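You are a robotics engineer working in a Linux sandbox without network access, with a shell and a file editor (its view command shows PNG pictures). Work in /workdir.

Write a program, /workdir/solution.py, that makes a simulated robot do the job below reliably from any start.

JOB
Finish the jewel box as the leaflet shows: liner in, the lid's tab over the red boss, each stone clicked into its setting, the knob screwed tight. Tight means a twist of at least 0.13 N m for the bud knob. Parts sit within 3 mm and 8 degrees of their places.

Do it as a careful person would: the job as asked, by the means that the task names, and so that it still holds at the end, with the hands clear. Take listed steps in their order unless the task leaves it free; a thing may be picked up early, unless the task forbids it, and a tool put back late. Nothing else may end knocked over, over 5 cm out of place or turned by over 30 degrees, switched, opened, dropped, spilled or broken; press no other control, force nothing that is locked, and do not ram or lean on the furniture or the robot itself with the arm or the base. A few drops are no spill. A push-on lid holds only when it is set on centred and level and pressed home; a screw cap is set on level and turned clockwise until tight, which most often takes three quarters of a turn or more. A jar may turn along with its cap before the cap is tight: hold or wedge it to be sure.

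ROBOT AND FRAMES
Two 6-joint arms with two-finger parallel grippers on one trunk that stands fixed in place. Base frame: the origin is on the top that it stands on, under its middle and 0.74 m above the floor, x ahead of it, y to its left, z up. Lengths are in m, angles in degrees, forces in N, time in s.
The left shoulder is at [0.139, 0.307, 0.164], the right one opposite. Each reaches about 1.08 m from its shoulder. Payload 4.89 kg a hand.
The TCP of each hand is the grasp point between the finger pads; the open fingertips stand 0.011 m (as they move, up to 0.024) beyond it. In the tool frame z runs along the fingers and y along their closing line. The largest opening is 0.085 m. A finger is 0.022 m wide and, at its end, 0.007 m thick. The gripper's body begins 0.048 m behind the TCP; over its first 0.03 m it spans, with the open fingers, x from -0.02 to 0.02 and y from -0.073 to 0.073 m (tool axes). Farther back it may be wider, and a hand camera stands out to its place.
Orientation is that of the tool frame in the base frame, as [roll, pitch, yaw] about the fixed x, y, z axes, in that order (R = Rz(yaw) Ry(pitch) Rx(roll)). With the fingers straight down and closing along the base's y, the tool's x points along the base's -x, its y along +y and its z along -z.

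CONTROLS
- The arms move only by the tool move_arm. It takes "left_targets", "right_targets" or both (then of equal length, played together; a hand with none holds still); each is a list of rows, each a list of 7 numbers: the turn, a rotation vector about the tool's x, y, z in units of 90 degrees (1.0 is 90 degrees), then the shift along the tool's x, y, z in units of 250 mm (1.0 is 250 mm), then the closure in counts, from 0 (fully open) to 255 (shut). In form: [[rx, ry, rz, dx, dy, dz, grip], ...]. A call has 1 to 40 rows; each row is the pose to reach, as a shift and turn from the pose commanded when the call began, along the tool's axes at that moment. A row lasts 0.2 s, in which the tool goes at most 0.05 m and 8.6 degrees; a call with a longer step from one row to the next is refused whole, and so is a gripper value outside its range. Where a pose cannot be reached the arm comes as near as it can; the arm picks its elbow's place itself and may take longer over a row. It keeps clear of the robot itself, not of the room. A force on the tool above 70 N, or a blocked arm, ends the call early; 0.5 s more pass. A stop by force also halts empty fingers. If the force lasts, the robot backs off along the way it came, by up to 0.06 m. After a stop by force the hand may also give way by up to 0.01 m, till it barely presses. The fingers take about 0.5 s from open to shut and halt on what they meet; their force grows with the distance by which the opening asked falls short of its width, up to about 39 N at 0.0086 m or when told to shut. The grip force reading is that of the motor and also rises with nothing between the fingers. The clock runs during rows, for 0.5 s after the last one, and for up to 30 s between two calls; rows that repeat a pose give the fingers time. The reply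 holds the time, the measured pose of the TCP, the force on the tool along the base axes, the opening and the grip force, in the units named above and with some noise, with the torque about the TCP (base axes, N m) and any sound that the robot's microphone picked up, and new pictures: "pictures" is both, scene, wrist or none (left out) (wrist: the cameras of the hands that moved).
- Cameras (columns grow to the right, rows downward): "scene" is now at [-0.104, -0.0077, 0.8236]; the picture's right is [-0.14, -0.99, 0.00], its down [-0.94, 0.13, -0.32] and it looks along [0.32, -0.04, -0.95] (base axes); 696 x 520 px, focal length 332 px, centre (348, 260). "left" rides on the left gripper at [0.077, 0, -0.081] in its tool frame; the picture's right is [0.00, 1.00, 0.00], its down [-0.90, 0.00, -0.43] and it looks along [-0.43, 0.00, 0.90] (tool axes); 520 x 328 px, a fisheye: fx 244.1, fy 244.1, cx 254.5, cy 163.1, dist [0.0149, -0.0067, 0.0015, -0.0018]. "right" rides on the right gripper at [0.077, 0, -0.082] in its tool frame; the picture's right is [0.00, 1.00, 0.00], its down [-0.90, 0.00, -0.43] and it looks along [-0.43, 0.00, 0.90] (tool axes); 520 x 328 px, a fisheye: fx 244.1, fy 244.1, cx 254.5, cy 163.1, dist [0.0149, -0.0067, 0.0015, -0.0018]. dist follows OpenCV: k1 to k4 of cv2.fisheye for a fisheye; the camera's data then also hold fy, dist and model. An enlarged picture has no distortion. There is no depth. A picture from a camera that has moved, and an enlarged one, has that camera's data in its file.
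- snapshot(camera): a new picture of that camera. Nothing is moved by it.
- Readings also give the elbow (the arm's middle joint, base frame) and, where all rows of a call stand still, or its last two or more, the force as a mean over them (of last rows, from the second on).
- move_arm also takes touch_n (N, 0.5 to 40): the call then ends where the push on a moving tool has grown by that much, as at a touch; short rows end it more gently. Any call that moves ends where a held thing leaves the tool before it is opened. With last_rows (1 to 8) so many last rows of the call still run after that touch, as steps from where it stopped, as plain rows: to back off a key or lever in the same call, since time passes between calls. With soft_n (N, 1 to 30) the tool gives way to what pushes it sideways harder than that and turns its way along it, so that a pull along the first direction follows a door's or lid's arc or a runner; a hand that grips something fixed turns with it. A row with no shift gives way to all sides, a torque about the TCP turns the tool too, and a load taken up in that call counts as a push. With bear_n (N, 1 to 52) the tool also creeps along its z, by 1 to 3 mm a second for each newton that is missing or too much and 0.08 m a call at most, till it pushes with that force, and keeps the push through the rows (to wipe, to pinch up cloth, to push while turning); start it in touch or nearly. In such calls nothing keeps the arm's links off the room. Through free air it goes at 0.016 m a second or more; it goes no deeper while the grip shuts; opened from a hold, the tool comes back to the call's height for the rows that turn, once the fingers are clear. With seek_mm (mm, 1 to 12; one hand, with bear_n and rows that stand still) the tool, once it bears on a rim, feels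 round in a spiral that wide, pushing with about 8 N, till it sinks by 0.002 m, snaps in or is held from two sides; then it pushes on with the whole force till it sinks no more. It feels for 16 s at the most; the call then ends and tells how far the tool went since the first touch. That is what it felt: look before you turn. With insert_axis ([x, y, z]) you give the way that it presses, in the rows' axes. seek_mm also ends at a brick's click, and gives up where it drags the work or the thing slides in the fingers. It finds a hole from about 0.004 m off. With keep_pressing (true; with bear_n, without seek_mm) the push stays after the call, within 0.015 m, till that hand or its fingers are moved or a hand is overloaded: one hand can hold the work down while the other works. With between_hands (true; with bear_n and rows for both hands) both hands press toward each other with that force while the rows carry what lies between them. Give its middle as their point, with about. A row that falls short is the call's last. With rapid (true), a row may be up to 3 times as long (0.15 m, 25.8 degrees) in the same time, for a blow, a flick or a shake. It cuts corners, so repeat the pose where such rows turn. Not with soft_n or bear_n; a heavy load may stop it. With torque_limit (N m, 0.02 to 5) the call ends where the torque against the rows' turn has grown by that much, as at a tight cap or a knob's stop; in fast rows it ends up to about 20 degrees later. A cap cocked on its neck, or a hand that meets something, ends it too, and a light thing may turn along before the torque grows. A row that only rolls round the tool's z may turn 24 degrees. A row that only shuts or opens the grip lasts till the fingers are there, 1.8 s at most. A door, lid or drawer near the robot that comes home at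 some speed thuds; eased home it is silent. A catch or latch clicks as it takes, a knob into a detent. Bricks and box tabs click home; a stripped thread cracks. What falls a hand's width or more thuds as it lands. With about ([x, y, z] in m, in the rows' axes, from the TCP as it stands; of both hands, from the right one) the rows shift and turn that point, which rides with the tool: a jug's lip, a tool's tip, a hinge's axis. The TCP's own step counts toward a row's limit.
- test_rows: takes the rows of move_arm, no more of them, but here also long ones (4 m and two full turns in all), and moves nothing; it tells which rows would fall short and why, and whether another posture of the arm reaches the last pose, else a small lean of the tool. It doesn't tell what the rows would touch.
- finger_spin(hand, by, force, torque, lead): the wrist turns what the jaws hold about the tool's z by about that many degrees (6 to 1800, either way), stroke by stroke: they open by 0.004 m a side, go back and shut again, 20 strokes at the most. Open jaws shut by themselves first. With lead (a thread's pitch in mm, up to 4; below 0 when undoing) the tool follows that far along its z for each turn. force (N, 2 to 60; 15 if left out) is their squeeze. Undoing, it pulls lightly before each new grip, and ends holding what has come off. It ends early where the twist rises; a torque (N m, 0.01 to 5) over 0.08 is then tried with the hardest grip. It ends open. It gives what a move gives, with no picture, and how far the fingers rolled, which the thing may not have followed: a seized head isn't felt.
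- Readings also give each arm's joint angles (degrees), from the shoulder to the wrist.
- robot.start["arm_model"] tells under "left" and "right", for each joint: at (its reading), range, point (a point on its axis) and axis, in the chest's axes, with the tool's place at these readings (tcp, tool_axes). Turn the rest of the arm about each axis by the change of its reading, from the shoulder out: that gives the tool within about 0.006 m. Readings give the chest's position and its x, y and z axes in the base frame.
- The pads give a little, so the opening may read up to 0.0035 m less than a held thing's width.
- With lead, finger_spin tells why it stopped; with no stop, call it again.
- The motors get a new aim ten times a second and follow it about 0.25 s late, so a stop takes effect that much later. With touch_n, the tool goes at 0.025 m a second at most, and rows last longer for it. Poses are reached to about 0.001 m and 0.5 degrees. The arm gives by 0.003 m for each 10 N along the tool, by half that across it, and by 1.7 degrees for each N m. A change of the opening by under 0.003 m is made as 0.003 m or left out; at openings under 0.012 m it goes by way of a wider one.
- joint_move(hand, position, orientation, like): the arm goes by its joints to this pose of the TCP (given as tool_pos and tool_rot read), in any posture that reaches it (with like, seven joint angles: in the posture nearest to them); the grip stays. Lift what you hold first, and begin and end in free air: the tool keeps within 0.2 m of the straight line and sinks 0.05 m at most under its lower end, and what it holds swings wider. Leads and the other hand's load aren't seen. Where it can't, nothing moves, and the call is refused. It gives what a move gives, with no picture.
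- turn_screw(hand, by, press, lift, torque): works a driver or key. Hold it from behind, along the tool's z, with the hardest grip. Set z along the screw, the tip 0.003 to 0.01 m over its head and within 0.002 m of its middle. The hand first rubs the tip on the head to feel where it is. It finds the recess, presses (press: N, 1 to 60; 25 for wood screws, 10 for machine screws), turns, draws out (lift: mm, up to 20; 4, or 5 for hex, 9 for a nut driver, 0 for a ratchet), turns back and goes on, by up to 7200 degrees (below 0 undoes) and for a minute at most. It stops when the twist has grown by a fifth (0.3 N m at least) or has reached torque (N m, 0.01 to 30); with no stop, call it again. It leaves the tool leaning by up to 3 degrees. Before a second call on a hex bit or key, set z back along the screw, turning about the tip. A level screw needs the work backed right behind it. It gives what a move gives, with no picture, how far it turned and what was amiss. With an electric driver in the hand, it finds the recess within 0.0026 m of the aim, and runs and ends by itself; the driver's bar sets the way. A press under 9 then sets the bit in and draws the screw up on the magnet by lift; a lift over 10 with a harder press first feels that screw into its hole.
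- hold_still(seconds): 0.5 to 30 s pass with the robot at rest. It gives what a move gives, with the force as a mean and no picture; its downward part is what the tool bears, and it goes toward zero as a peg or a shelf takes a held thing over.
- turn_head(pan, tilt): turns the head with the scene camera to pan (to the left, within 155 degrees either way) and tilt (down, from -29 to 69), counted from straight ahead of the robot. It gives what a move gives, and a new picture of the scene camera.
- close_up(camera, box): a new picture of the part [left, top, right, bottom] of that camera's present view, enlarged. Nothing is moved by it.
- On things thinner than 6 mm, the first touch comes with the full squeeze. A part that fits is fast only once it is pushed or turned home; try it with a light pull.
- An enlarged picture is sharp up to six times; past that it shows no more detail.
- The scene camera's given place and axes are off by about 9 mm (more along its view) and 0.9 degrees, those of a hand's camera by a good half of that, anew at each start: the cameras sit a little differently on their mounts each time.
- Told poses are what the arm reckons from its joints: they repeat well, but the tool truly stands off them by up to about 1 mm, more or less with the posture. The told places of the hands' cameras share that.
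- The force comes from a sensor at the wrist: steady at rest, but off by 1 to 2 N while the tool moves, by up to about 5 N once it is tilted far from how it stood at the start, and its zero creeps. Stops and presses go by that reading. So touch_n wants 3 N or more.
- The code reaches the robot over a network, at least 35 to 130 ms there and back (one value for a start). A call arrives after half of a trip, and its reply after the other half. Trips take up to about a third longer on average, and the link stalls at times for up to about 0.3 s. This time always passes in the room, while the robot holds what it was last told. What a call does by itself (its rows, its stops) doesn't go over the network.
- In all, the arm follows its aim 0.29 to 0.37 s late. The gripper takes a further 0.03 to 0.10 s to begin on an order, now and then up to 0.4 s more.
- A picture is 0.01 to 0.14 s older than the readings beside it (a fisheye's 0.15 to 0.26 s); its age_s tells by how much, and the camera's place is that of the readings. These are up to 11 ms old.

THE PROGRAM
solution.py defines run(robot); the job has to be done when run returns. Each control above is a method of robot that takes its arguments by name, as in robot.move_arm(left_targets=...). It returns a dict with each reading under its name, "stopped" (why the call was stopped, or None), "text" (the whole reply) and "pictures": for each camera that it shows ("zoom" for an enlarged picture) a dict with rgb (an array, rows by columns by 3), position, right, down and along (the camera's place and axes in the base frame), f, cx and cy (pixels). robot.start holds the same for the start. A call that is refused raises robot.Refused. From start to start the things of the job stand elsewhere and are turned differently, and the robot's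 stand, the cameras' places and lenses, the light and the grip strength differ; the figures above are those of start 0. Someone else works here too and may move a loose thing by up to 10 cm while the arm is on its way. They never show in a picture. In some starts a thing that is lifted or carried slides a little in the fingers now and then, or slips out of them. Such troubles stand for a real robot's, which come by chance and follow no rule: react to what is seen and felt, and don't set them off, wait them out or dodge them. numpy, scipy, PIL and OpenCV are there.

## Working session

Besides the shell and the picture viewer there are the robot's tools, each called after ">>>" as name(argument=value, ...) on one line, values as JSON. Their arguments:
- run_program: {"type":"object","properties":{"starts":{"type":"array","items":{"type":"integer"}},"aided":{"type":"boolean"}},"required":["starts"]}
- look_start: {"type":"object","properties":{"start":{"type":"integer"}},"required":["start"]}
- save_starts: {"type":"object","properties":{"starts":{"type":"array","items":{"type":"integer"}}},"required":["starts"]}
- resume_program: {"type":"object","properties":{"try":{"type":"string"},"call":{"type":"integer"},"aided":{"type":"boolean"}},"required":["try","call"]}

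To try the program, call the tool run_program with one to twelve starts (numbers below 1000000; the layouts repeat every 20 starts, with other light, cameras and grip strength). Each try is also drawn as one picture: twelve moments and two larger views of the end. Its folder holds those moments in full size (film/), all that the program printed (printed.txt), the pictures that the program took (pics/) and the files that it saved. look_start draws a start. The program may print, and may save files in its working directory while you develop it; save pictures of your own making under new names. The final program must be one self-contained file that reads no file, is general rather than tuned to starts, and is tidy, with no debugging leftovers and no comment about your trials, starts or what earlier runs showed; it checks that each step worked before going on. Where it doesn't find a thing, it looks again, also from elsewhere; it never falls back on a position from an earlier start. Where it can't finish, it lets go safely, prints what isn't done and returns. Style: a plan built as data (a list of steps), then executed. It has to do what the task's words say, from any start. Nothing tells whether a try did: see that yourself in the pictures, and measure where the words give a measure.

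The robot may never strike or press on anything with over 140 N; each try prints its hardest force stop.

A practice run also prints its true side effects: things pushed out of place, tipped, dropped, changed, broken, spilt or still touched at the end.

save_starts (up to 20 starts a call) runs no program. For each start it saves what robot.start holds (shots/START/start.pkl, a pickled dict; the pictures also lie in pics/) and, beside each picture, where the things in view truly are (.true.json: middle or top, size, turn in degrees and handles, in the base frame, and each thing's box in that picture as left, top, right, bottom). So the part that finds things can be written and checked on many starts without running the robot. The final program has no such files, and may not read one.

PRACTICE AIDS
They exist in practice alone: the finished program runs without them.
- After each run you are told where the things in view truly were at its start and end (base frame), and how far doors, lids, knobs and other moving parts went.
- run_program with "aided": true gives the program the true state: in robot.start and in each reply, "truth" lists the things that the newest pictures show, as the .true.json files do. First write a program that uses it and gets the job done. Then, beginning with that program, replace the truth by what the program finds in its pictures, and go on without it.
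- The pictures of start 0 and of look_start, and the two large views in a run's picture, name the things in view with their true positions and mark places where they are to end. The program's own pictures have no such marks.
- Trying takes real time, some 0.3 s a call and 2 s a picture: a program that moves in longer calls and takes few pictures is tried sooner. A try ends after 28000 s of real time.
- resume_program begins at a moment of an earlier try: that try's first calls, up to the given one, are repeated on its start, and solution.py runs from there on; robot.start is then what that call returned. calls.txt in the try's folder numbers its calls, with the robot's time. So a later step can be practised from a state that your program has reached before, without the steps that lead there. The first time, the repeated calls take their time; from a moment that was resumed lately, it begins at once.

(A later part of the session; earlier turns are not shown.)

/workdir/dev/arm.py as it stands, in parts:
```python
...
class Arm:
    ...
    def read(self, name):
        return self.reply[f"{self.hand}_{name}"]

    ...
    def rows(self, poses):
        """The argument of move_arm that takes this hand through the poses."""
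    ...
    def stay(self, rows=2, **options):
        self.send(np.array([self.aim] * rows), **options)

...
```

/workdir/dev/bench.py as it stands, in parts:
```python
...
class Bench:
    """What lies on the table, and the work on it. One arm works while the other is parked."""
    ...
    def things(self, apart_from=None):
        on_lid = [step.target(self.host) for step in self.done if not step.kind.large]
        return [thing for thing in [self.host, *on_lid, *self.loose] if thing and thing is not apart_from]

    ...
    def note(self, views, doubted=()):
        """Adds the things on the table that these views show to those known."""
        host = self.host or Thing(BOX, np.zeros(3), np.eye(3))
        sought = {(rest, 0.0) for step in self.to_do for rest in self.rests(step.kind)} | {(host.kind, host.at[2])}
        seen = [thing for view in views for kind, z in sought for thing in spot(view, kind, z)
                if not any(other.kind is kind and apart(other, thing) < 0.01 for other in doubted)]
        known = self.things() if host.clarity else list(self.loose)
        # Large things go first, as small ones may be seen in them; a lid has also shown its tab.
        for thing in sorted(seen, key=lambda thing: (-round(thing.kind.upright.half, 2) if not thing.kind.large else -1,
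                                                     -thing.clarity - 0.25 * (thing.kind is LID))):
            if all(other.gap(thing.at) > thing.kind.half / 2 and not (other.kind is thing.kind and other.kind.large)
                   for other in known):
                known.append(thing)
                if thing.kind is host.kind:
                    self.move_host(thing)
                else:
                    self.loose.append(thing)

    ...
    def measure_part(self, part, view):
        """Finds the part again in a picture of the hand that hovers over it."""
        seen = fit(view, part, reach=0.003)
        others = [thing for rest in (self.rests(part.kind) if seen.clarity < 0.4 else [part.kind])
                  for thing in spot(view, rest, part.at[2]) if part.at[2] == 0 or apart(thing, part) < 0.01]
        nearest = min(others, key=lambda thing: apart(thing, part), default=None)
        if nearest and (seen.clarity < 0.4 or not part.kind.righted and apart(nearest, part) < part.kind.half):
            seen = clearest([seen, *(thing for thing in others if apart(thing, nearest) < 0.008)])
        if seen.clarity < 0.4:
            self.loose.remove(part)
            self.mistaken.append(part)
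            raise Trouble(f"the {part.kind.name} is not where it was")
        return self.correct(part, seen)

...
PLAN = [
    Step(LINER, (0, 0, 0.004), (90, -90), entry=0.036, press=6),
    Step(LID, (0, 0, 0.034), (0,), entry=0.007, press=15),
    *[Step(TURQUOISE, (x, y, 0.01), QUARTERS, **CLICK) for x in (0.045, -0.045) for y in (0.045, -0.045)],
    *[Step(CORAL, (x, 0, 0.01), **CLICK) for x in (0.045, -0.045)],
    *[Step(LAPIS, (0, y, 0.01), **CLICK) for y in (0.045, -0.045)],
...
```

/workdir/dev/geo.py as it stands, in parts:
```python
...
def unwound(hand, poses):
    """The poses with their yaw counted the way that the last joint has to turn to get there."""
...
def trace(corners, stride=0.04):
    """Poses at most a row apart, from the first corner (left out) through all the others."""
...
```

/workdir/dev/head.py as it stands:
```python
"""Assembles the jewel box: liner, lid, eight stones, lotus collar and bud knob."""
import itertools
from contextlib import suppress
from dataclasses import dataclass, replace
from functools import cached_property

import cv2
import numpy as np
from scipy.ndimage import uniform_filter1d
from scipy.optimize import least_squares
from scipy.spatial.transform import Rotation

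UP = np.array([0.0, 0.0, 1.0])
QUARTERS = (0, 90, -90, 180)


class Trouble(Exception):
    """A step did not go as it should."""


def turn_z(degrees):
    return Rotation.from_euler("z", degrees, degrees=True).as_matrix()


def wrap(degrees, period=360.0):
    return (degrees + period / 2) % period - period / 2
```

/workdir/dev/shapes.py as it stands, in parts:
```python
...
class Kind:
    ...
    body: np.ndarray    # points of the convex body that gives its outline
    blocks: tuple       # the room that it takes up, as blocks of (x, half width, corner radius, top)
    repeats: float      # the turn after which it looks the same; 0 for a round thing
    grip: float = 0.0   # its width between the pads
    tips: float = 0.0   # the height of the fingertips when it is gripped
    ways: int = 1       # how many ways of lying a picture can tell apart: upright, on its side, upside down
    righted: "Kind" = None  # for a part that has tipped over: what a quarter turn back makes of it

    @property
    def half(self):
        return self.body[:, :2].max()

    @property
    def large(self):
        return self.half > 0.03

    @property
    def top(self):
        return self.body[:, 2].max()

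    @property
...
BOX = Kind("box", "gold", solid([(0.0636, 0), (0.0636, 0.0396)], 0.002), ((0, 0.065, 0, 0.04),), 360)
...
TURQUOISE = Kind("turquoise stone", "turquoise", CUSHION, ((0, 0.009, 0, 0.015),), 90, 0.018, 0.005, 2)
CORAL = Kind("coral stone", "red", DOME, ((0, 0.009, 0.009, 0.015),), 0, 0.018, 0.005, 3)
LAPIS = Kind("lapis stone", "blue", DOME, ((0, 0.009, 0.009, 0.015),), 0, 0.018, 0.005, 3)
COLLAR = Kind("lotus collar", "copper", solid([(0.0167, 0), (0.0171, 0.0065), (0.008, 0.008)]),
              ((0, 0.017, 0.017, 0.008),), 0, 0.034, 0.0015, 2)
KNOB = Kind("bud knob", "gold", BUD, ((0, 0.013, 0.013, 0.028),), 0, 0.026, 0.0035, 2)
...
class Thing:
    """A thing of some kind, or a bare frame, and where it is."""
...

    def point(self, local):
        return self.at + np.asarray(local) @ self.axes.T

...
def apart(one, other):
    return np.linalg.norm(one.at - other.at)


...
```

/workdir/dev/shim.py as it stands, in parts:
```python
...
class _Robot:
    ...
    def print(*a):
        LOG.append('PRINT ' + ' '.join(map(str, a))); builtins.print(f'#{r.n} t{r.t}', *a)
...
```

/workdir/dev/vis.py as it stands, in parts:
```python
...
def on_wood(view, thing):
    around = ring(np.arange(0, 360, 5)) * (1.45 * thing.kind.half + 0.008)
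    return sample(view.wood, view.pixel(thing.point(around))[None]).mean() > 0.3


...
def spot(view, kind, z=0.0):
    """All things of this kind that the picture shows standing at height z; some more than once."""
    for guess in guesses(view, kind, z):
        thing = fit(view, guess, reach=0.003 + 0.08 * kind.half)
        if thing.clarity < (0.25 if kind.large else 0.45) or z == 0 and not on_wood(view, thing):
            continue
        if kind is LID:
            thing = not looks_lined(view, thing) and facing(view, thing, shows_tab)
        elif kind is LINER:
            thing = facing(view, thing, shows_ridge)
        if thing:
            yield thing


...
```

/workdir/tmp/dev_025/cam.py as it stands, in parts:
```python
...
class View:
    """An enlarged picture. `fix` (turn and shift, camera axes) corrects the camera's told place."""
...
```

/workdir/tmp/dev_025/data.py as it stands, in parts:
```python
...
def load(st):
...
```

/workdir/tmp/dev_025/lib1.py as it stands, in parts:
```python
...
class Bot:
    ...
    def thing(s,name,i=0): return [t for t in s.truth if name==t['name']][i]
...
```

```bash
cd /workdir && python3 - <<'E'
def sub(f,a,b,n=1):
    s=open(f).read(); assert s.count(a)==n,(f,a,s.count(a)); open(f,'w').write(s.replace(a,b))
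B='dev/bench.py'
sub(B,'part.at[2] == 0','part.on_table',3)
sub(B,'''                if not any(other.kind is kind and apart(other, thing) < 0.01 for other in doubted)]''','''                if (on_wood(view, thing) or not thing.on_table)
                and not any(other.kind is kind and apart(other, thing) < 0.01 for other in doubted)]''')
sub('dev/vis.py',' or z == 0 and not on_wood(view, thing):',':')
sub('dev/shapes.py','''    def point(self, local):''','''    @property
    def on_table(self):
        return self.at[2] < 0.002

    def point(self, local):''')
E
cat > dev/sab.py <<'E'

# ---- development: let parts fall
SAB = dict(rng=None, at=None, n=0)
_put = Bench.put_in
def _put2(self, step):
    if SAB['rng'] is None: SAB['rng'] = np.random.default_rng(int(self.robot.start['pictures']['scene']['rgb'].sum()) + SEED); SAB['seen'] = set()
    SAB['at'] = None
    if len(self.done) not in SAB['seen']:
        SAB['seen'].add(len(self.done))
        if SAB['rng'].random() < PROB.get(step.kind.name.split()[0], 0): SAB['at'] = (SAB['rng'].choice([0, 0, 1]) if not step.kind.large else 0, SAB['rng'].uniform(*SHARE)); SAB['n'] = 0
    try: return _put(self, step)
    finally: SAB['at'] = None
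Bench.put_in = _put2
_move = Arm.move
def _move2(self, *corners):
    if SAB['at'] and self.load:
        SAB['n'] += 1
        if SAB['n'] - 1 == SAB['at'][0]:
            poses = trace(unwound(self.hand, [self.aim, *corners])); k = min(int(len(poses) * SAB['at'][1]), len(poses) - 1, 35); SAB['at'] = None
            poses = poses[:k + 3]; rows = self.rows(poses); key = next(iter(rows))
            for r in rows[key][k:]: r[6] = max(0, 255 - (self.width + 0.012) * 3000)
            self.reply = self.robot.move_arm(**rows); self.aim = self.pose
            print('SABOTAGE', self.load.kind.name, poses[k][:3].round(3))
            self.stay(3)
    return _move(self, *corners)
Arm.move = _move2
E
cat > dev/build.sh <<'E'
#!/bin/bash
# build.sh [dev [python settings for the drop hook]]
cd /workdir/dev
cat head.py cam.py shapes.py vis.py geo.py arm.py bench.py > ../solution.py
[ "$1" = dev ] && cat shim.py >> ../solution.py
[ -n "$2" ] && cat sab.py >> ../solution.py && echo "$2" >> ../solution.py
python3 -c "import ast;ast.parse(open('/workdir/solution.py').read())" && wc -l ../solution.py
E
dev/build.sh dev "SEED=0; SHARE=(0.2,1); PROB=dict(turquoise=.4,coral=.5,lapis=.5,lotus=.4,bud=.4)"; python3 -m pyflakes solution.py 2>/dev/null | head
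cat > tmp/t6.py <<'E'
import sys,time; sys.path.insert(0,'/workdir/dev')
from rec import *
# survey pictures of 025_start12 (box with liner, lid beside it), no calibration
class R: pass
def scene(run,ns):
    out=[]
    for n in ns:
        d=json.load(open(f'{run}/pics/{n}_zoom.json')); d['rgb']=np.array(Image.open(f'{run}/pics/{n}_zoom.png').convert('RGB')); out.append(View('scene',d))
    return out
for ns,todo,host in ((('009','010'),PLAN,None),(('104','105'),PLAN[1:],Thing(BOX,np.array([.131,-.05,0]),np.eye(3),0))):
  for upset in (set(),{TURQUOISE,CORAL,LAPIS,KNOB,COLLAR}):
    b=Bench.__new__(Bench); b.host=host; b.loose=[]; b.upset=upset; b.done=[]; b.to_do=todo; t=time.time()
    b.note(scene('/workdir/runs/025_start12',ns))
    print(round(time.time()-t,1),[f"{t.kind.name[:5]}{'/' if t.kind.righted else ''} {t.at[0]:.3f} {t.at[1]:.3f} {t.clarity:.2f}" for t in b.things()])
E
python3 tmp/t6.py
```

```text
1301 ../solution.py
0.4 ['box 0.143 -0.052 0.71', 'lid 0.059 -0.257 0.82', 'liner 0.255 -0.222 0.88', 'lotus 0.096 0.094 0.52', 'lapis 0.166 0.280 1.00', 'lapis 0.163 0.160 1.00', 'coral 0.043 0.141 1.00', 'coral 0.256 0.183 1.00', 'turqu 0.035 0.075 1.00', 'turqu 0.261 0.302 1.00', 'bud k 0.073 0.194 1.00', 'turqu 0.175 0.109 0.98', 'turqu 0.255 -0.002 0.96']
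1.8 ['box 0.143 -0.052 0.71', 'lid 0.059 -0.257 0.82', 'liner 0.255 -0.222 0.88', 'lotus 0.096 0.094 0.52', 'lotus/ 0.067 -0.066 0.45', 'lapis/ 0.165 0.278 1.00', 'lapis 0.163 0.160 1.00', 'coral 0.043 0.141 1.00', 'coral 0.256 0.183 1.00', 'turqu 0.035 0.075 1.00', 'turqu 0.261 0.302 1.00', 'bud k 0.073 0.194 1.00', 'turqu/ 0.175 0.109 1.00', 'turqu/ 0.254 -0.002 1.00']
0.4 ['box 0.151 -0.012 0.78', 'lid 0.170 -0.225 0.84', 'lotus 0.096 0.093 0.57', 'lapis 0.166 0.280 1.00', 'lapis 0.163 0.160 1.00', 'coral 0.043 0.141 1.00', 'coral 0.256 0.183 1.00', 'turqu 0.035 0.075 1.00', 'bud k 0.073 0.194 1.00', 'turqu 0.261 0.302 0.99', 'turqu 0.255 -0.002 0.93', 'turqu 0.175 0.109 0.88']
1.7 ['box 0.151 -0.012 0.78', 'lid 0.170 -0.225 0.84', 'lotus 0.096 0.093 0.57', 'lapis/ 0.164 0.278 1.00', 'lapis/ 0.162 0.159 1.00', 'coral 0.043 0.141 1.00', 'coral 0.256 0.183 1.00', 'turqu 0.035 0.075 1.00', 'bud k 0.073 0.194 1.00', 'turqu/ 0.175 0.109 1.00', 'turqu/ 0.255 -0.002 1.00', 'turqu 0.261 0.302 0.99']
```

>>> run_program(starts=[3,5,8,12], aided=true)

```text
start 3: the program ran to its end; ended at 1387 s after 1021 calls; force stops 0; side effects: none; picture: runs/029_start3/film.png
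truly, at the start (base frame, m): velvet liner middle [0.211, -0.216, 0.013], turned 62.0 degrees; jewel box lid middle [0.022, -0.242, 0.02], turned 104.0 degrees; lotus collar middle [0.073, 0.056, 0.004], turned 69.0 degrees; square turquoise stone middle [0.232, 0.129, 0.007], turned 96.0 degrees; square turquoise stone middle [0.238, 0.052, 0.007], turned 72.0 degrees; square turquoise stone middle [0.028, 0.199, 0.007], turned 87.0 degrees; square turquoise stone middle [0.142, 0.281, 0.007], turned 98.0 degrees; round coral stone middle [0.286, 0.127, 0.008], turned 48.0 degrees; round coral stone middle [0.17, 0.173, 0.008], turned 114.0 degrees; round lapis stone middle [0.221, 0.225, 0.008], turned 107.0 degrees; round lapis stone middle [0.105, 0.26, 0.008], turned 117.0 degrees; bud knob middle [0.001, 0.258, 0.014], turned 88.0 degrees
truly, at the end (base frame, m): velvet liner middle [0.131, -0.05, 0.017], turned 90.0 degrees; jewel box lid middle [0.139, -0.05, 0.054], turned 90.0 degrees; lotus collar middle [0.131, -0.05, 0.061], turned -90.0 degrees; square turquoise stone middle [0.086, -0.006, 0.052], turned 0.0 degrees; square turquoise stone middle [0.176, -0.095, 0.052], turned -179.0 degrees; square turquoise stone middle [0.086, -0.096, 0.052], turned -179.0 degrees; square turquoise stone middle [0.176, -0.005, 0.052], turned -179.0 degrees; round coral stone middle [0.086, -0.051, 0.052], turned 89.0 degrees; round coral stone middle [0.176, -0.05, 0.052], turned 114.0 degrees; round lapis stone middle [0.131, -0.095, 0.052], turned -177.0 degrees; round lapis stone middle [0.131, -0.005, 0.052], turned -51.0 degrees; bud knob middle [0.131, -0.05, 0.079], turned 145.0 degrees
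#120 t147.3 SABOTAGE turquoise stone [0.08  0.012 0.11 ]
#121 t149.0 To fit the turquoise stone: the turquoise stone slipped out of the fingers.
#203 t250.0 SABOTAGE turquoise stone [0.202 0.088 0.098]
#204 t251.5 To fit the turquoise stone: the turquoise stone slipped out of the fingers.
#245 t302.8 To fit the turquoise stone: the turquoise stone slid in the fingers.
#396 t471.8 To fit the turquoise stone: the turquoise stone went down without a click, as it does upside down.
#534 t618.9 SABOTAGE coral stone [ 0.125 -0.025  0.12 ]
#535 t620.5 To fit the coral stone: the coral stone slipped out of the fingers.
#634 t739.4 SABOTAGE lapis stone [0.101 0.066 0.103]
#635 t741.0 To fit the lapis stone: the lapis stone slipped out of the fingers.
#812 t966.3 To fit the lapis stone: the lapis stone slipped out of the fingers.
#882 t1054.5 SABOTAGE lotus collar [0.08  0.029 0.099]
#883 t1056.1 To fit the lotus collar: the lotus collar slipped out of the fingers.
calls 1021 time 1387.2 cpu 31

start 5: the program ran to its end; ended at 1595 s after 1094 calls; force stops 0; side effects: none; picture: runs/029_start5/film.png
truly, at the start (base frame, m): velvet liner middle [0.233, -0.239, 0.013], turned 93.0 degrees; jewel box lid middle [0.051, -0.163, 0.02], turned 100.0 degrees; lotus collar middle [0.094, 0.16, 0.004], turned 106.0 degrees; square turquoise stone middle [0.284, 0.154, 0.007], turned 95.0 degrees; square turquoise stone middle [0.218, 0.13, 0.007], turned 121.0 degrees; square turquoise stone middle [0.25, 0.19, 0.007], turned 92.0 degrees; square turquoise stone middle [0.072, 0.239, 0.007], turned 118.0 degrees; round coral stone middle [0.14, 0.214, 0.008], turned 94.0 degrees; round coral stone middle [0.259, 0.302, 0.008], turned 128.0 degrees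; round lapis stone middle [0.218, 0.292, 0.008], turned 70.0 degrees; round lapis stone middle [0.171, 0.283, 0.008], turned 119.0 degrees; bud knob middle [0.038, 0.294, 0.014], turned 83.0 degrees; jewel box middle [0.131, 0.0, 0.02], turned 90.0 degrees
truly, at the end (base frame, m): jewel box lid middle [0.131, 0.001, 0.054], turned 89.0 degrees; lotus collar middle [0.123, 0.002, 0.061], turned -41.0 degrees; square turquoise stone middle [0.077, -0.042, 0.052], turned -2.0 degrees; square turquoise stone middle [0.079, 0.048, 0.053], turned -93.0 degrees; square turquoise stone middle [0.169, 0.046, 0.052], turned 89.0 degrees; square turquoise stone middle [0.167, -0.044, 0.052], turned -92.0 degrees; round coral stone middle [0.168, 0.001, 0.052], turned -139.0 degrees; round coral stone middle [0.078, 0.003, 0.052], turned 122.0 degrees; round lapis stone middle [0.122, -0.043, 0.052], turned 69.0 degrees; round lapis stone middle [0.124, 0.047, 0.052], turned -62.0 degrees; bud knob middle [0.123, 0.002, 0.079], turned 140.0 degrees
#120 t157.9 SABOTAGE turquoise stone [0.111 0.017 0.12 ]
#121 t159.5 To fit the turquoise stone: the turquoise stone slipped out of the fingers.
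#205 t278.8 To fit the turquoise stone: the turquoise stone went down without a click, as it does upside down.
#407 t507.2 SABOTAGE turquoise stone [0.234 0.113 0.1  ]
#408 t508.8 To fit the turquoise stone: the turquoise stone slipped out of the fingers.
#483 t611.5 SABOTAGE coral stone [0.174 0.001 0.115]
#484 t613.3 To fit the coral stone: the coral stone slipped out of the fingers.
#622 t791.1 SABOTAGE coral stone [0.091 0.004 0.125]
#623 t793.2 To fit the coral stone: the coral stone slipped out of the fingers.
#778 t983.2 SABOTAGE lotus collar [0.093 0.129 0.097]
#779 t984.8 To fit the lotus collar: the lotus collar slipped out of the fingers.
#832 t1078.7 To fit the lotus collar: the lotus collar did not go home.
#909 t1167.1 SABOTAGE bud knob [0.098 0.18  0.08 ]
#910 t1168.7 To fit the bud knob: the bud knob slipped out of the fingers.
#1006 t1460.5 To tighten the bud knob: the bud knob does not come tight.
#1055 t1534.4 To tighten the bud knob: the bud knob does not come tight.
calls 1094 time 1595.2 cpu 31

start 8: the program ran to its end; ended at 1209 s after 885 calls; force stops 0; side effects: none; picture: runs/029_start8/film.png
truly, at the start (base frame, m): velvet liner middle [0.206, -0.201, 0.013], turned 87.0 degrees; jewel box lid middle [0.034, -0.256, 0.02], turned 77.0 degrees; lotus collar middle [-0.041, 0.106, 0.004], turned 72.0 degrees; square turquoise stone middle [0.257, 0.14, 0.007], turned 33.0 degrees; square turquoise stone middle [0.183, 0.07, 0.007], turned 120.0 degrees; square turquoise stone middle [0.033, 0.095, 0.007], turned 127.0 degrees; square turquoise stone middle [0.1, 0.175, 0.007], turned 134.0 degrees; round coral stone middle [0.134, 0.076, 0.008], turned 88.0 degrees; round coral stone middle [0.028,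 0.17, 0.008], turned 121.0 degrees; round lapis stone middle [0.289, 0.215, 0.008], turned 54.0 degrees; round lapis stone middle [0.226, 0.275, 0.008], turned 101.0 degrees; bud knob middle [0.023, 0.245, 0.014], turned 116.0 degrees
truly, at the end (base frame, m): jewel box lid middle [0.137, -0.053, 0.054], turned 90.0 degrees; lotus collar middle [0.129, -0.053, 0.061], turned 146.0 degrees; square turquoise stone middle [0.084, -0.098, 0.052], turned -89.0 degrees; square turquoise stone middle [0.174, -0.098, 0.052], turned -89.0 degrees; square turquoise stone middle [0.174, -0.008, 0.052], turned 91.0 degrees; square turquoise stone middle [0.084, -0.008, 0.052], turned -89.0 degrees; round coral stone middle [0.084, -0.053, 0.052], turned 88.0 degrees; round coral stone middle [0.174, -0.053, 0.052], turned -59.0 degrees; round lapis stone middle [0.129, -0.098, 0.052], turned -153.0 degrees; round lapis stone middle [0.129, -0.008, 0.052], turned 102.0 degrees; bud knob middle [0.129, -0.053, 0.079], turned -76.0 degrees
#74 t85.4 To fit the lid: the lid slid in the fingers.
#178 t198.2 SABOTAGE turquoise stone [0.095 0.037 0.106]
#179 t199.7 To fit the turquoise stone: the turquoise stone slipped out of the fingers.
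#256 t288.2 SABOTAGE turquoise stone [ 0.098 -0.014  0.113]
#257 t289.7 To fit the turquoise stone: the turquoise stone slipped out of the fingers.
#451 t513.9 SABOTAGE turquoise stone [0.232 0.11  0.096]
#452 t515.4 To fit the turquoise stone: the turquoise stone slipped out of the fingers.
#601 t685.2 SABOTAGE lapis stone [ 0.098 -0.049  0.125]
#602 t686.7 To fit the lapis stone: the lapis stone slipped out of the fingers.
#733 t852.1 To fit the lotus collar: the lotus collar did not go home.
#777 t916.2 To fit the lotus collar: the lotus collar did not go home.
calls 885 time 1208.5 cpu 27

start 12: the program ran to its end; ended at 1123 s after 966 calls; force stops 0; side effects: none; picture: runs/029_start12/film.png
truly, at the start (base frame, m): velvet liner middle [0.241, -0.221, 0.013], turned 87.0 degrees; jewel box lid middle [0.056, -0.252, 0.02], turned 87.0 degrees; lotus collar middle [0.088, 0.094, 0.004], turned 52.0 degrees; square turquoise stone middle [0.242, -0.003, 0.007], turned 68.0 degrees; square turquoise stone middle [0.026, 0.075, 0.007], turned 73.0 degrees; square turquoise stone middle [0.165, 0.107, 0.007], turned 120.0 degrees; square turquoise stone middle [0.253, 0.298, 0.007], turned 147.0 degrees; round coral stone middle [0.247, 0.18, 0.008], turned 101.0 degrees; round coral stone middle [0.035, 0.141, 0.008], turned 134.0 degrees; round lapis stone middle [0.154, 0.158, 0.008], turned 101.0 degrees; round lapis stone middle [0.159, 0.277, 0.008], turned 135.0 degrees; bud knob middle [0.066, 0.193, 0.014], turned 116.0 degrees
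truly, at the end (base frame, m): velvet liner middle [0.133, -0.049, 0.017], turned 90.0 degrees; jewel box lid middle [0.141, -0.049, 0.054], turned 90.0 degrees; lotus collar middle [0.088, 0.094, 0.004], turned 52.0 degrees; square turquoise stone middle [0.088, -0.093, 0.052], turned -90.0 degrees; square turquoise stone middle [0.089, -0.003, 0.052], turned 0.0 degrees; square turquoise stone middle [0.178, -0.094, 0.052], turned -91.0 degrees; square turquoise stone middle [0.179, -0.004, 0.052], turned -90.0 degrees; round coral stone middle [0.088, -0.048, 0.052], turned -104.0 degrees; round coral stone middle [0.178, -0.049, 0.052], turned 179.0 degrees; round lapis stone middle [0.154, 0.158, 0.008], turned 101.0 degrees; round lapis stone middle [0.147, 0.011, 0.052], turned 139.0 degrees; bud knob middle [0.066, 0.193, 0.014], turned 116.0 degrees
#55 t81.2 To fit the liner: the liner did not go home.
#109 t138.5 To fit the lid: the lid slid in the fingers.
#211 t259.7 To fit the turquoise stone: the fingers did not get the turquoise stone.
#249 t305.4 SABOTAGE turquoise stone [ 0.109 -0.027  0.117]
#250 t306.9 To fit the turquoise stone: the turquoise stone slipped out of the fingers.
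#425 t491.5 SABOTAGE turquoise stone [ 0.129 -0.039  0.123]
#426 t493.0 To fit the turquoise stone: the turquoise stone slipped out of the fingers.
#505 t581.3 To fit the turquoise stone: the turquoise stone went down without a click, as it does upside down.
#665 t757.8 SABOTAGE coral stone [0.19  0.091 0.088]
#666 t759.2 To fit the coral stone: the coral stone slipped out of the fingers.
#766 t875.1 SABOTAGE lapis stone [ 0.133 -0.003  0.097]
#767 t876.6 To fit the lapis stone: the lapis stone slipped out of the fingers.
#785 t902.0 To fit the lapis stone: the lapis stone is not where it was.
#802 t926.3 To fit the lapis stone: the lapis stone is not where it was.
#834 t963.6 To fit the lapis stone: the fingers met something beside the lapis stone.
#866 t1000.4 To fit the lapis stone: the fingers met something beside the lapis stone.
#898 t1038.2 To fit the lapis stone: the fingers met something beside the lapis stone.
#930 t1075.8 To fit the lapis stone: the fingers met something beside the lapis stone.
#962 t1114.0 To fit the lapis stone: the fingers met something beside the lapis stone.
#962 t1114.0 Could not fit the lapis stone. Not done: fit the lapis stone; fit the lapis stone; fit the lotus collar; fit the bud knob; tighten the bud knob
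calls 966 time 1122.6 cpu 34
```

```bash
cd /workdir && c() { sed -E 's/the force on the tool changed.*e\[/TOUCH e[/; s/move_ //; s/ F\[/ F[/' | cut -c1-${1:-150}; }; grep -B13 '^! put_in: the lotus collar did not' runs/029_start8/log.txt | grep -v '^[<>!] [cm]' | c | head -24;  grep -B11 '^! put_in: the lotus collar did not' runs/029_start5/log.txt | grep -v '^[<>!] [m]' | c; echo; awk '/^> tighten/{f=1} f' runs/029_start5/log.txt | grep -E "tighten|bear_n|measure_host  <" | awk 'NR<4||NR%5==0||/tighten|measure/' | c 140 | head -32
```

```text
#726 picture
   truth in hand [ 0.5  1.1 20.7] yaw 87.0 tilt 0
#728 l t828.7 1  [0.1311, -0.05, 0.1183] [-180.0, 0.0, 4.1] F[0.3, 0.4, -0.4] M0.01 w0.034   e[0.3, -0.1, -0.3]
#729 l t830.8 9 {'touch_n': 3} [0.1306, -0.0499, 0.0962] [-179.9, 0.0, 4.0] F[0.2, -0.1, -0.5] M0.0 w0.034 TOUCH e[-0.2, 0.0, 17.6]
> press_home lotus collar(0, 0, 0.023) 0.08160158568974127
#730 l t832.5 5 {'bear_n': 6} [0.1305, -0.0504, 0.0865] [-179.9, 0.0, 4.0] F[0.2, 0.0, 0.3] M0.01 w0.034   e[-0.1, -0.5, -9.7]
#731 l t833.4 1  [0.1303, -0.05, 0.0884] [-179.9, 0.0, 4.0] F[0.0, 0.4, -0.2] M0.0 w0.034   e[-0.2, 0.4, 1.9]
#732 l t851.2 5 {'bear_n': 6, 'seek_mm': 3} [0.1294, -0.052, 0.075] [180.0, 0.0, 4.5] F[-1.0, -0.3, 8.3] M0.0 w0.032  {'the left tool went since the f
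#733 l t852.1 1  [0.1295, -0.0517, 0.075] [180.0, 0.0, 4.5] F[0.0, -0.9, 4.1] M0.02 w0.032   e[0.1, 0.3, 0.0]
! press_home: the lotus collar did not go home
! put_in: the lotus collar did not go home
--
#770 picture
   truth in hand [ 0.9  0.8 19.9] yaw -73.0 tilt 0
#772 l t892.9 2  [0.1305, -0.052, 0.1183] [-179.8, 0.0, 12.7] F[0.4, 0.2, 0.0] M0.01 w0.0324   e[0.2, -0.5, -0.1]
#773 l t894.9 9 {'touch_n': 3} [0.1302, -0.0518, 0.0965] [-179.9, 0.0, 12.6] F[0.1, 0.2, -0.2] M0.0 w0.0324 TOUCH e[-0.1, -0.3, 18.1]
> press_home lotus collar(0, 0, 0.023) 0.08139946431330135
#774 l t896.6 5 {'bear_n': 6} [0.1299, -0.0517, 0.0866] [-179.9, 0.0, 12.6] F[0.0, 0.1, 0.3] M0.01 w0.0324   e[-0.3, 0.1, -9.9]
#775 l t897.5 1  [0.1296, -0.0516, 0.0887] [-179.8, 0.0, 12.6] F[0.4, 0.0, -0.2] M0.01 w0.0324   e[-0.3, 0.1, 2.1]
#776 l t915.4 5 {'bear_n': 6, 'seek_mm': 3} [0.1308, -0.0513, 0.0778] [-180.0, 0.1, 13.3] F[-3.6, 2.1, 7.0] M-0.01 w0.0324  {'the left tool went since
#777 l t916.2 1  [0.1308, -0.0512, 0.0779] [179.9, 0.3, 12.9] F[-4.2, -2.5, 0.9] M0.02 w0.0324   e[0.0, 0.1, 0.1]
! press_home: the lotus collar did not go home
! put_in: the lotus collar did not go home
> check_load 
< check_load  <lotus [-1.6, 0.0, 24.9] y-82.7 c0.47>
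#827 r t1054.9 1  [0.1262, 0.0046, 0.1192] [180.0, 0.1, 8.2] F[1.6, 0.3, -1.0] M-0.02 w0.0331   e[0.1, 0.0, 0.3]
#828 r t1057.0 9 {'touch_n': 3} [0.1261, 0.0047, 0.0969] [180.0, 0.0, 8.2] F[1.0, -0.3, -1.7] M-0.02 w0.0331 TOUCH e[-0.0, 0.1, 18.0]
> press_home lotus collar(0, 0, 0.023) 0.08189920143203465
#829 r t1058.8 5 {'bear_n': 6} [0.1271, 0.0045, 0.0852] [180.0, 0.0, 8.2] F[0.6, -0.1, -0.3] M0.0 w0.0331   e[1.0, -0.2, -11.7]
#830 r t1059.8 1  [0.1269, 0.0045, 0.0869] [179.9, 0.0, 8.2] F[0.7, -0.3, -0.4] M-0.02 w0.0331   e[-0.2, 0.0, 1.7]
#831 r t1077.7 5 {'bear_n': 6, 'seek_mm': 3} [0.1247, 0.0034, 0.0791] [-179.9, -0.1, 8.0] F[3.5, 1.0, 5.8] M0.01 w0.0325  {'the right tool went since 
#832 r t1078.7 1  [0.1238, 0.0027, 0.0789] [-179.9, -0.1, 7.9] F[2.1, 0.7, -0.1] M-0.02 w0.0325   e[-0.9, -0.7, -0.2]
! press_home: the lotus collar did not go home
! put_in: the lotus collar did not go home

> tighten bud knob(0, 0, 0.031)
#976 r t1419.0 3 {'bear_n': 15} [0.1215, 0.0028, 0.0939] [-179.9, -0.2, 43.0] F[-0.2, -3.6, 13.6] M0.01 w0.0255   e[0.4, 0.1, -0.3]
#977 r t1420.4 3 {'bear_n': 15} [0.1216, 0.0029, 0.0937] [-179.9, -0.2, 40.9] F[0.0, -3.0, 12.6] M-0.01 w0.0255   e[0.5, 0.2, -0.5]
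#979 r t1423.2 3 {'bear_n': 15} [0.1217, 0.0032, 0.093] [-180.0, -0.3, 36.9] F[0.3, -2.3, 13.5] M-0.04 w0.0255   e[0.6, 0.5, -1.2]
#984 r t1430.2 3 {'bear_n': 15} [0.1221, 0.0032, 0.0917] [-179.9, -0.1, 27.2] F[3.1, -2.1, 14.9] M0.0 w0.0255   e[1.0, 0.5, -2.5]
#989 r t1437.2 3 {'bear_n': 15} [0.1222, 0.0031, 0.0912] [-179.8, -0.5, 17.0] F[2.8, -1.3, 15.4] M0.01 w0.0255   e[1.1, 0.4, -3.0]
#994 r t1444.2 3 {'bear_n': 15} [0.1222, 0.0031, 0.0908] [-180.0, -0.3, 7.0] F[2.4, -3.1, 14.0] M0.01 w0.0252   e[1.1, 0.4, -3.4]
#999 r t1451.1 3 {'bear_n': 15} [0.1221, 0.0031, 0.0896] [-179.9, -0.2, -2.8] F[-0.2, -3.1, 13.9] M0.05 w0.0249   e[1.0, 0.4, -4.6]
#1004 r t1458.1 3 {'bear_n': 15} [0.1221, 0.0032, 0.0895] [-179.7, -0.2, -12.6] F[0.2, 0.2, 15.9] M0.09 w0.0249   e[1.0, 0.5, -4.7]
! tighten: the bud knob does not come tight
PRINT To tighten the bud knob: the bud knob does not come tight.
< measure_host  <lid [122.6, 1.8, 34.0] y-1.4 c0.82>
> tighten bud knob(0, 0, 0.031)
#1025 l t1492.6 3 {'bear_n': 15} [0.1226, 0.0013, 0.0942] [-180.0, 0.1, 42.9] F[-1.3, 0.3, 13.3] M0.01 w0.0255   e[0.0, -0.5, -0.0]
#1030 l t1499.5 3 {'bear_n': 15} [0.1226, 0.0014, 0.0937] [179.8, 0.1, 33.3] F[-1.4, 3.8, 16.1] M0.04 w0.0255   e[0.0, -0.4, -0.5]
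#1035 l t1506.5 3 {'bear_n': 15} [0.1228, 0.0013, 0.0933] [-179.9, 0.1, 22.9] F[-0.6, 3.3, 13.2] M0.01 w0.0255   e[0.2, -0.5, -0.9]
#1040 l t1513.5 3 {'bear_n': 15} [0.1229, 0.0013, 0.0929] [179.8, 0.0, 13.2] F[-1.5, 4.1, 16.0] M0.04 w0.0255   e[0.3, -0.5, -1.3]
#1045 l t1520.5 3 {'bear_n': 15} [0.1231, 0.0013, 0.0909] [179.7, 0.0, 3.0] F[1.1, -0.4, 14.3] M0.05 w0.0255   e[0.5, -0.5, -3.3]
#1050 l t1527.7 3 {'bear_n': 15} [0.123, 0.0014, 0.0892] [179.8, -0.3, -7.0] F[1.4, -0.5, 14.9] M0.07 w0.0255   e[0.0, 0.0, 0.0]
! tighten: the bud knob does not come tight
PRINT To tighten the bud knob: the bud knob does not come tight.
< measure_host  <lid [123.2, 1.6, 34.0] y-1.4 c0.82>
> tighten bud knob(0, 0, 0.031)
#1076 l t1569.6 3 {'bear_n': 15} [0.1228, 0.0014, 0.093] [-179.8, 0.2, 39.0] F[-1.6, 3.4, 12.8] M0.03 w0.0252   e[-0.4, -0.2, -1.2]
#1081 l t1576.5 3 {'bear_n': 15} [0.1229, 0.0011, 0.0916] [180.0, 0.1, 29.4] F[-1.9, 4.9, 16.5] M0.23 w0.0255   e[-0.3, -0.5, -2.6]
< tighten  
< measure_host  <lid [123.3, 1.2, 34.0] y-1.5 c0.78>
```

```bash
cd /workdir && c() { sed -E 's/the force on the tool changed.*e\[/TOUCH e[/; s/move_ //; s/ F\[/ F[/' | cut -c1-${1:-150}; }; for s in 8 12; do grep -B12 '^! put_in: the lid slid' runs/029_start$s/log.txt | grep -E 'truth|< pick|^#.* [lr] t' | c 130; echo; done; grep -B9 '^! put_in: the liner did not' runs/029_start12/log.txt | c 140; grep -B14 '^! pick: the fingers did not' runs/029_start12/log.txt | grep -E 'measure_part <|^#.* [lr] t' | c 140; grep -h '^#.* finge' runs/029_start{3,5,8}/log.txt | sed -E "s/\{'by.*lead': 1.0\}//" | cut -c1-260
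```

```text
#69 l t81.8 2  [0.0269, -0.2527, 0.0358] [179.9, -0.1, -27.9] F[-0.3, 0.6, 2.0] M0.02 w0.0232   e[-0.2, 0.6, -0.1]
   truth in hand [ 7.3 -1.3 15.8] yaw 77.0 tilt 0
< pick True <lid [0.0, -0.3, 35.8] y-14.8 c0.57>
#72 l t84.3 8  [0.1306, -0.0493, 0.0963] [-179.8, 0.1, -14.9] F[-0.6, 0.2, -3.1] M0.0 w0.0232   e[-0.1, -0.0, -0.5]
#73 l t85.4 2  [0.1306, -0.0491, 0.0964] [-179.8, 0.1, -14.9] F[-0.3, -0.2, -3.2] M0.0 w0.0232   e[-0.1, 0.2, -0.4]
   truth in hand [ 8.4 -1.2 18.4] yaw 90.0 tilt 12

#104 l t135.0 2  [0.0488, -0.2516, 0.0357] [179.8, 0.0, 42.8] F[-1.9, 0.1, 1.4] M0.02 w0.0232   e[-0.1, 0.1, -0.2]
   truth in hand [ 5.   5.1 15.7] yaw 87.0 tilt 0
< pick True <lid [-0.1, -0.1, 35.7] y45.2 c0.43>
#107 l t137.4 8  [0.1328, -0.048, 0.0962] [180.0, -0.1, 44.7] F[-1.7, -0.7, -3.5] M0.01 w0.0232   e[-0.3, 0.4, -0.5]
#108 l t138.5 2  [0.1328, -0.0485, 0.0962] [-179.9, -0.1, 44.7] F[-1.4, -0.9, -3.3] M0.0 w0.0232   e[-0.3, -0.1, -0.5]
   truth in hand [ 4.7  5.5 21.2] yaw 90.0 tilt 1

< check_load  <liner [0.1, 0.1, 34.0] y-180.0 c0.69>
#50 l t57.5 1  [0.1307, -0.0499, 0.0935] [-180.0, 0.1, 90.3] F[-0.4, -0.3, -0.4] M0.0 w0.016   e[-0.0, -0.1, -0.5]
#51 l t60.5 12 {'touch_n': 3} [0.1308, -0.0494, 0.0438] [-179.9, 0.1, 90.3] F[-1.1, -1.2, -0.1] M-0.01 w0.016 TOUCH e[0.1, 0.4, 8.8]
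> press_home liner(0, 0, 0.004) 0.037999683413726844
#52 l t62.2 5 {'bear_n': 6} [0.1309, -0.0497, 0.0438] [179.9, 0.3, 90.3] F[-1.1, 1.2, 5.6] M-0.03 w0.016   e[0.1, -0.3, 0.0]
#53 l t63.0 1  [0.1308, -0.0496, 0.0438] [180.0, 0.2, 90.3] F[-1.1, -0.1, 0.6] M0.01 w0.016   e[-0.1, 0.1, 0.0]
#54 l t80.3 5 {'bear_n': 6, 'seek_mm': 3} [0.1335, -0.0489, 0.0429] [-179.9, 0.3, 89.2] F[-4.5, 1.0, 5.2] M0.04 w0.016  {'the left tool went
#55 l t81.2 1  [0.1332, -0.0491, 0.0432] [-179.9, 0.1, 89.8] F[-2.5, -0.5, 0.4] M-0.1 w0.016   e[-0.3, -0.2, 0.3]
! press_home: the liner did not go home
! put_in: the liner did not go home
#198 r t237.2 1  [0.1001, -0.0486, 0.1607] [-180.0, -0.2, -0.5] F[0.0, 0.1, 0.2] M-0.02 w0.0844   e[0.1, -0.6, 0.7]
#199 joint r t240.3 0  [0.3767, -0.2288, 0.4984] [179.9, 0.1, -170.2] F[0.3, 0.0, -0.1] M0.0 w0.0844  
#200 joint r t242.8 0  [0.3037, -0.6989, 0.4976] [-179.9, 0.1, 110.0] F[0.5, 0.3, 0.7] M0.0 w0.0844  
#201 joint r t245.2 0  [-0.1721, -0.7083, 0.4982] [179.9, -0.3, 29.9] F[0.2, -0.2, 0.0] M-0.01 w0.0844  
#202 joint l t247.6 0  [0.3042, 0.6982, 0.4982] [179.7, 0.0, -110.2] F[-1.4, -0.1, -0.7] M-0.01 w0.0852  
#203 joint l t250.1 0  [0.3762, 0.2283, 0.4979] [179.9, -0.2, 170.1] F[-0.9, -0.5, -0.9] M0.0 w0.0852  
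#205 l t253.8 15  [0.0274, 0.0753, 0.0689] [179.9, -0.1, 74.0] F[-0.8, -0.4, 0.8] M0.02 w0.0316   e[-1.0, 0.4, -0.4]
#206 l t254.9 2  [0.028, 0.0751, 0.0691] [-180.0, 0.0, 74.2] F[-0.7, -0.1, 0.6] M0.01 w0.0316   e[-0.4, 0.2, -0.2]
> measure_part <turquoise [28.4, 74.9, -0.0] y74.1 c0.98> 
< measure_part <turquoise [26.5, 74.7, -0.0] y72.5 c1.00> 
#209 l t255.9 1  [0.0269, 0.0742, 0.069] [-180.0, 0.0, 72.5] F[-0.7, 0.0, -0.2] M0.0 w0.0316   e[0.4, -0.5, -0.3]
#210 l t258.4 9 {'touch_n': 4} [0.0259, 0.0748, 0.029] [-180.0, 0.0, 72.6] F[-0.6, -0.3, -0.2] M0.01 w0.0316   e[-0.6, 0.1, -0.3]
#211 l t259.7 2  [0.0259, 0.0748, 0.029] [-180.0, 0.0, 72.5] F[-0.6, -0.2, -0.2] M0.02 w0.0   e[-0.6, 0.1, -0.3]
#990 finge r t1245.0 0 {'by': 1800, 'force': 20, 'torque': 0.06, 'lead': np.float64(1.0)} [0.1302, -0.0502, 0.0946] [179.5, -0.1, 90.7] F[-1.2, -0.1, 0.7] M0.02 w0.038  {'fingers rolled': 990.0, 'strokes': 6}
#991 finge r t1311.4 0 {'by': 1800, 'force': 20, 'torque': 0.06, 'lead': np.float64(1.0)} [0.1311, -0.0503, 0.0918] [-179.9, 0.0, 90.6] F[-1.3, -0.2, 0.8] M0.04 w0.038  {'fingers rolled': 900.0, 'strokes': 6}
#992 finge r t1346.9 0 {'by': 1800, 'force': 20, 'torque': 0.06, 'lead': np.float64(1.0)} [0.1304, -0.0508, 0.0908] [179.6, 0.1, -126.9] F[-0.9, -0.4, 0.7] M0.04 w0.0377 the twist at the wrist rose to the torque asked for {'fingers rolled': 255.0, 'strokes': 4
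#962 finge r t1299.1 0 {'by': 1800, 'force': 20, 'torque': 0.06, 'lead': np.float64(1.0)} [0.1213, 0.0035, 0.0955] [179.3, -0.8, 91.4] F[1.2, 0.3, -0.2] M-0.02 w0.0383  {'fingers rolled': 990.0, 'strokes': 6}
#963 finge r t1366.2 0 {'by': 1800, 'force': 20, 'torque': 0.06, 'lead': np.float64(1.0)} [0.1213, 0.0036, 0.0924] [179.3, -0.6, 91.9] F[2.6, 0.3, -1.1] M-0.02 w0.038  {'fingers rolled': 900.0, 'strokes': 6}
#964 finge r t1401.6 0 {'by': 1800, 'force': 20, 'torque': 0.06, 'lead': np.float64(1.0)} [0.1208, 0.0025, 0.0913] [-179.6, 0.7, -128.0] F[1.9, 1.0, -0.5] M-0.02 w0.038 the twist at the wrist rose to the torque asked for {'fingers rolled': 278.0, 'strokes': 4}
#853 finge r t1066.0 0 {'by': 1800, 'force': 20, 'torque': 0.06, 'lead': np.float64(1.0)} [0.1304, -0.0528, 0.0943] [179.6, 0.0, 89.4] F[-1.0, -0.6, 0.4] M-0.04 w0.038  {'fingers rolled': 990.0, 'strokes': 6}
#854 finge r t1133.3 0 {'by': 1800, 'force': 20, 'torque': 0.06, 'lead': np.float64(1.0)} [0.1297, -0.0518, 0.0914] [180.0, 0.3, 89.3] F[-0.1, -1.3, 0.5] M-0.03 w0.038  {'fingers rolled': 900.0, 'strokes': 6}
#855 finge r t1168.2 0 {'by': 1800, 'force': 20, 'torque': 0.06, 'lead': np.float64(1.0)} [0.1291, -0.0535, 0.0903] [-179.8, 0.4, -124.2] F[0.4, -0.8, -0.2] M-0.02 w0.038 the twist at the wrist rose to the torque asked for {'fingers rolled': 257.0, 'strokes': 
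```

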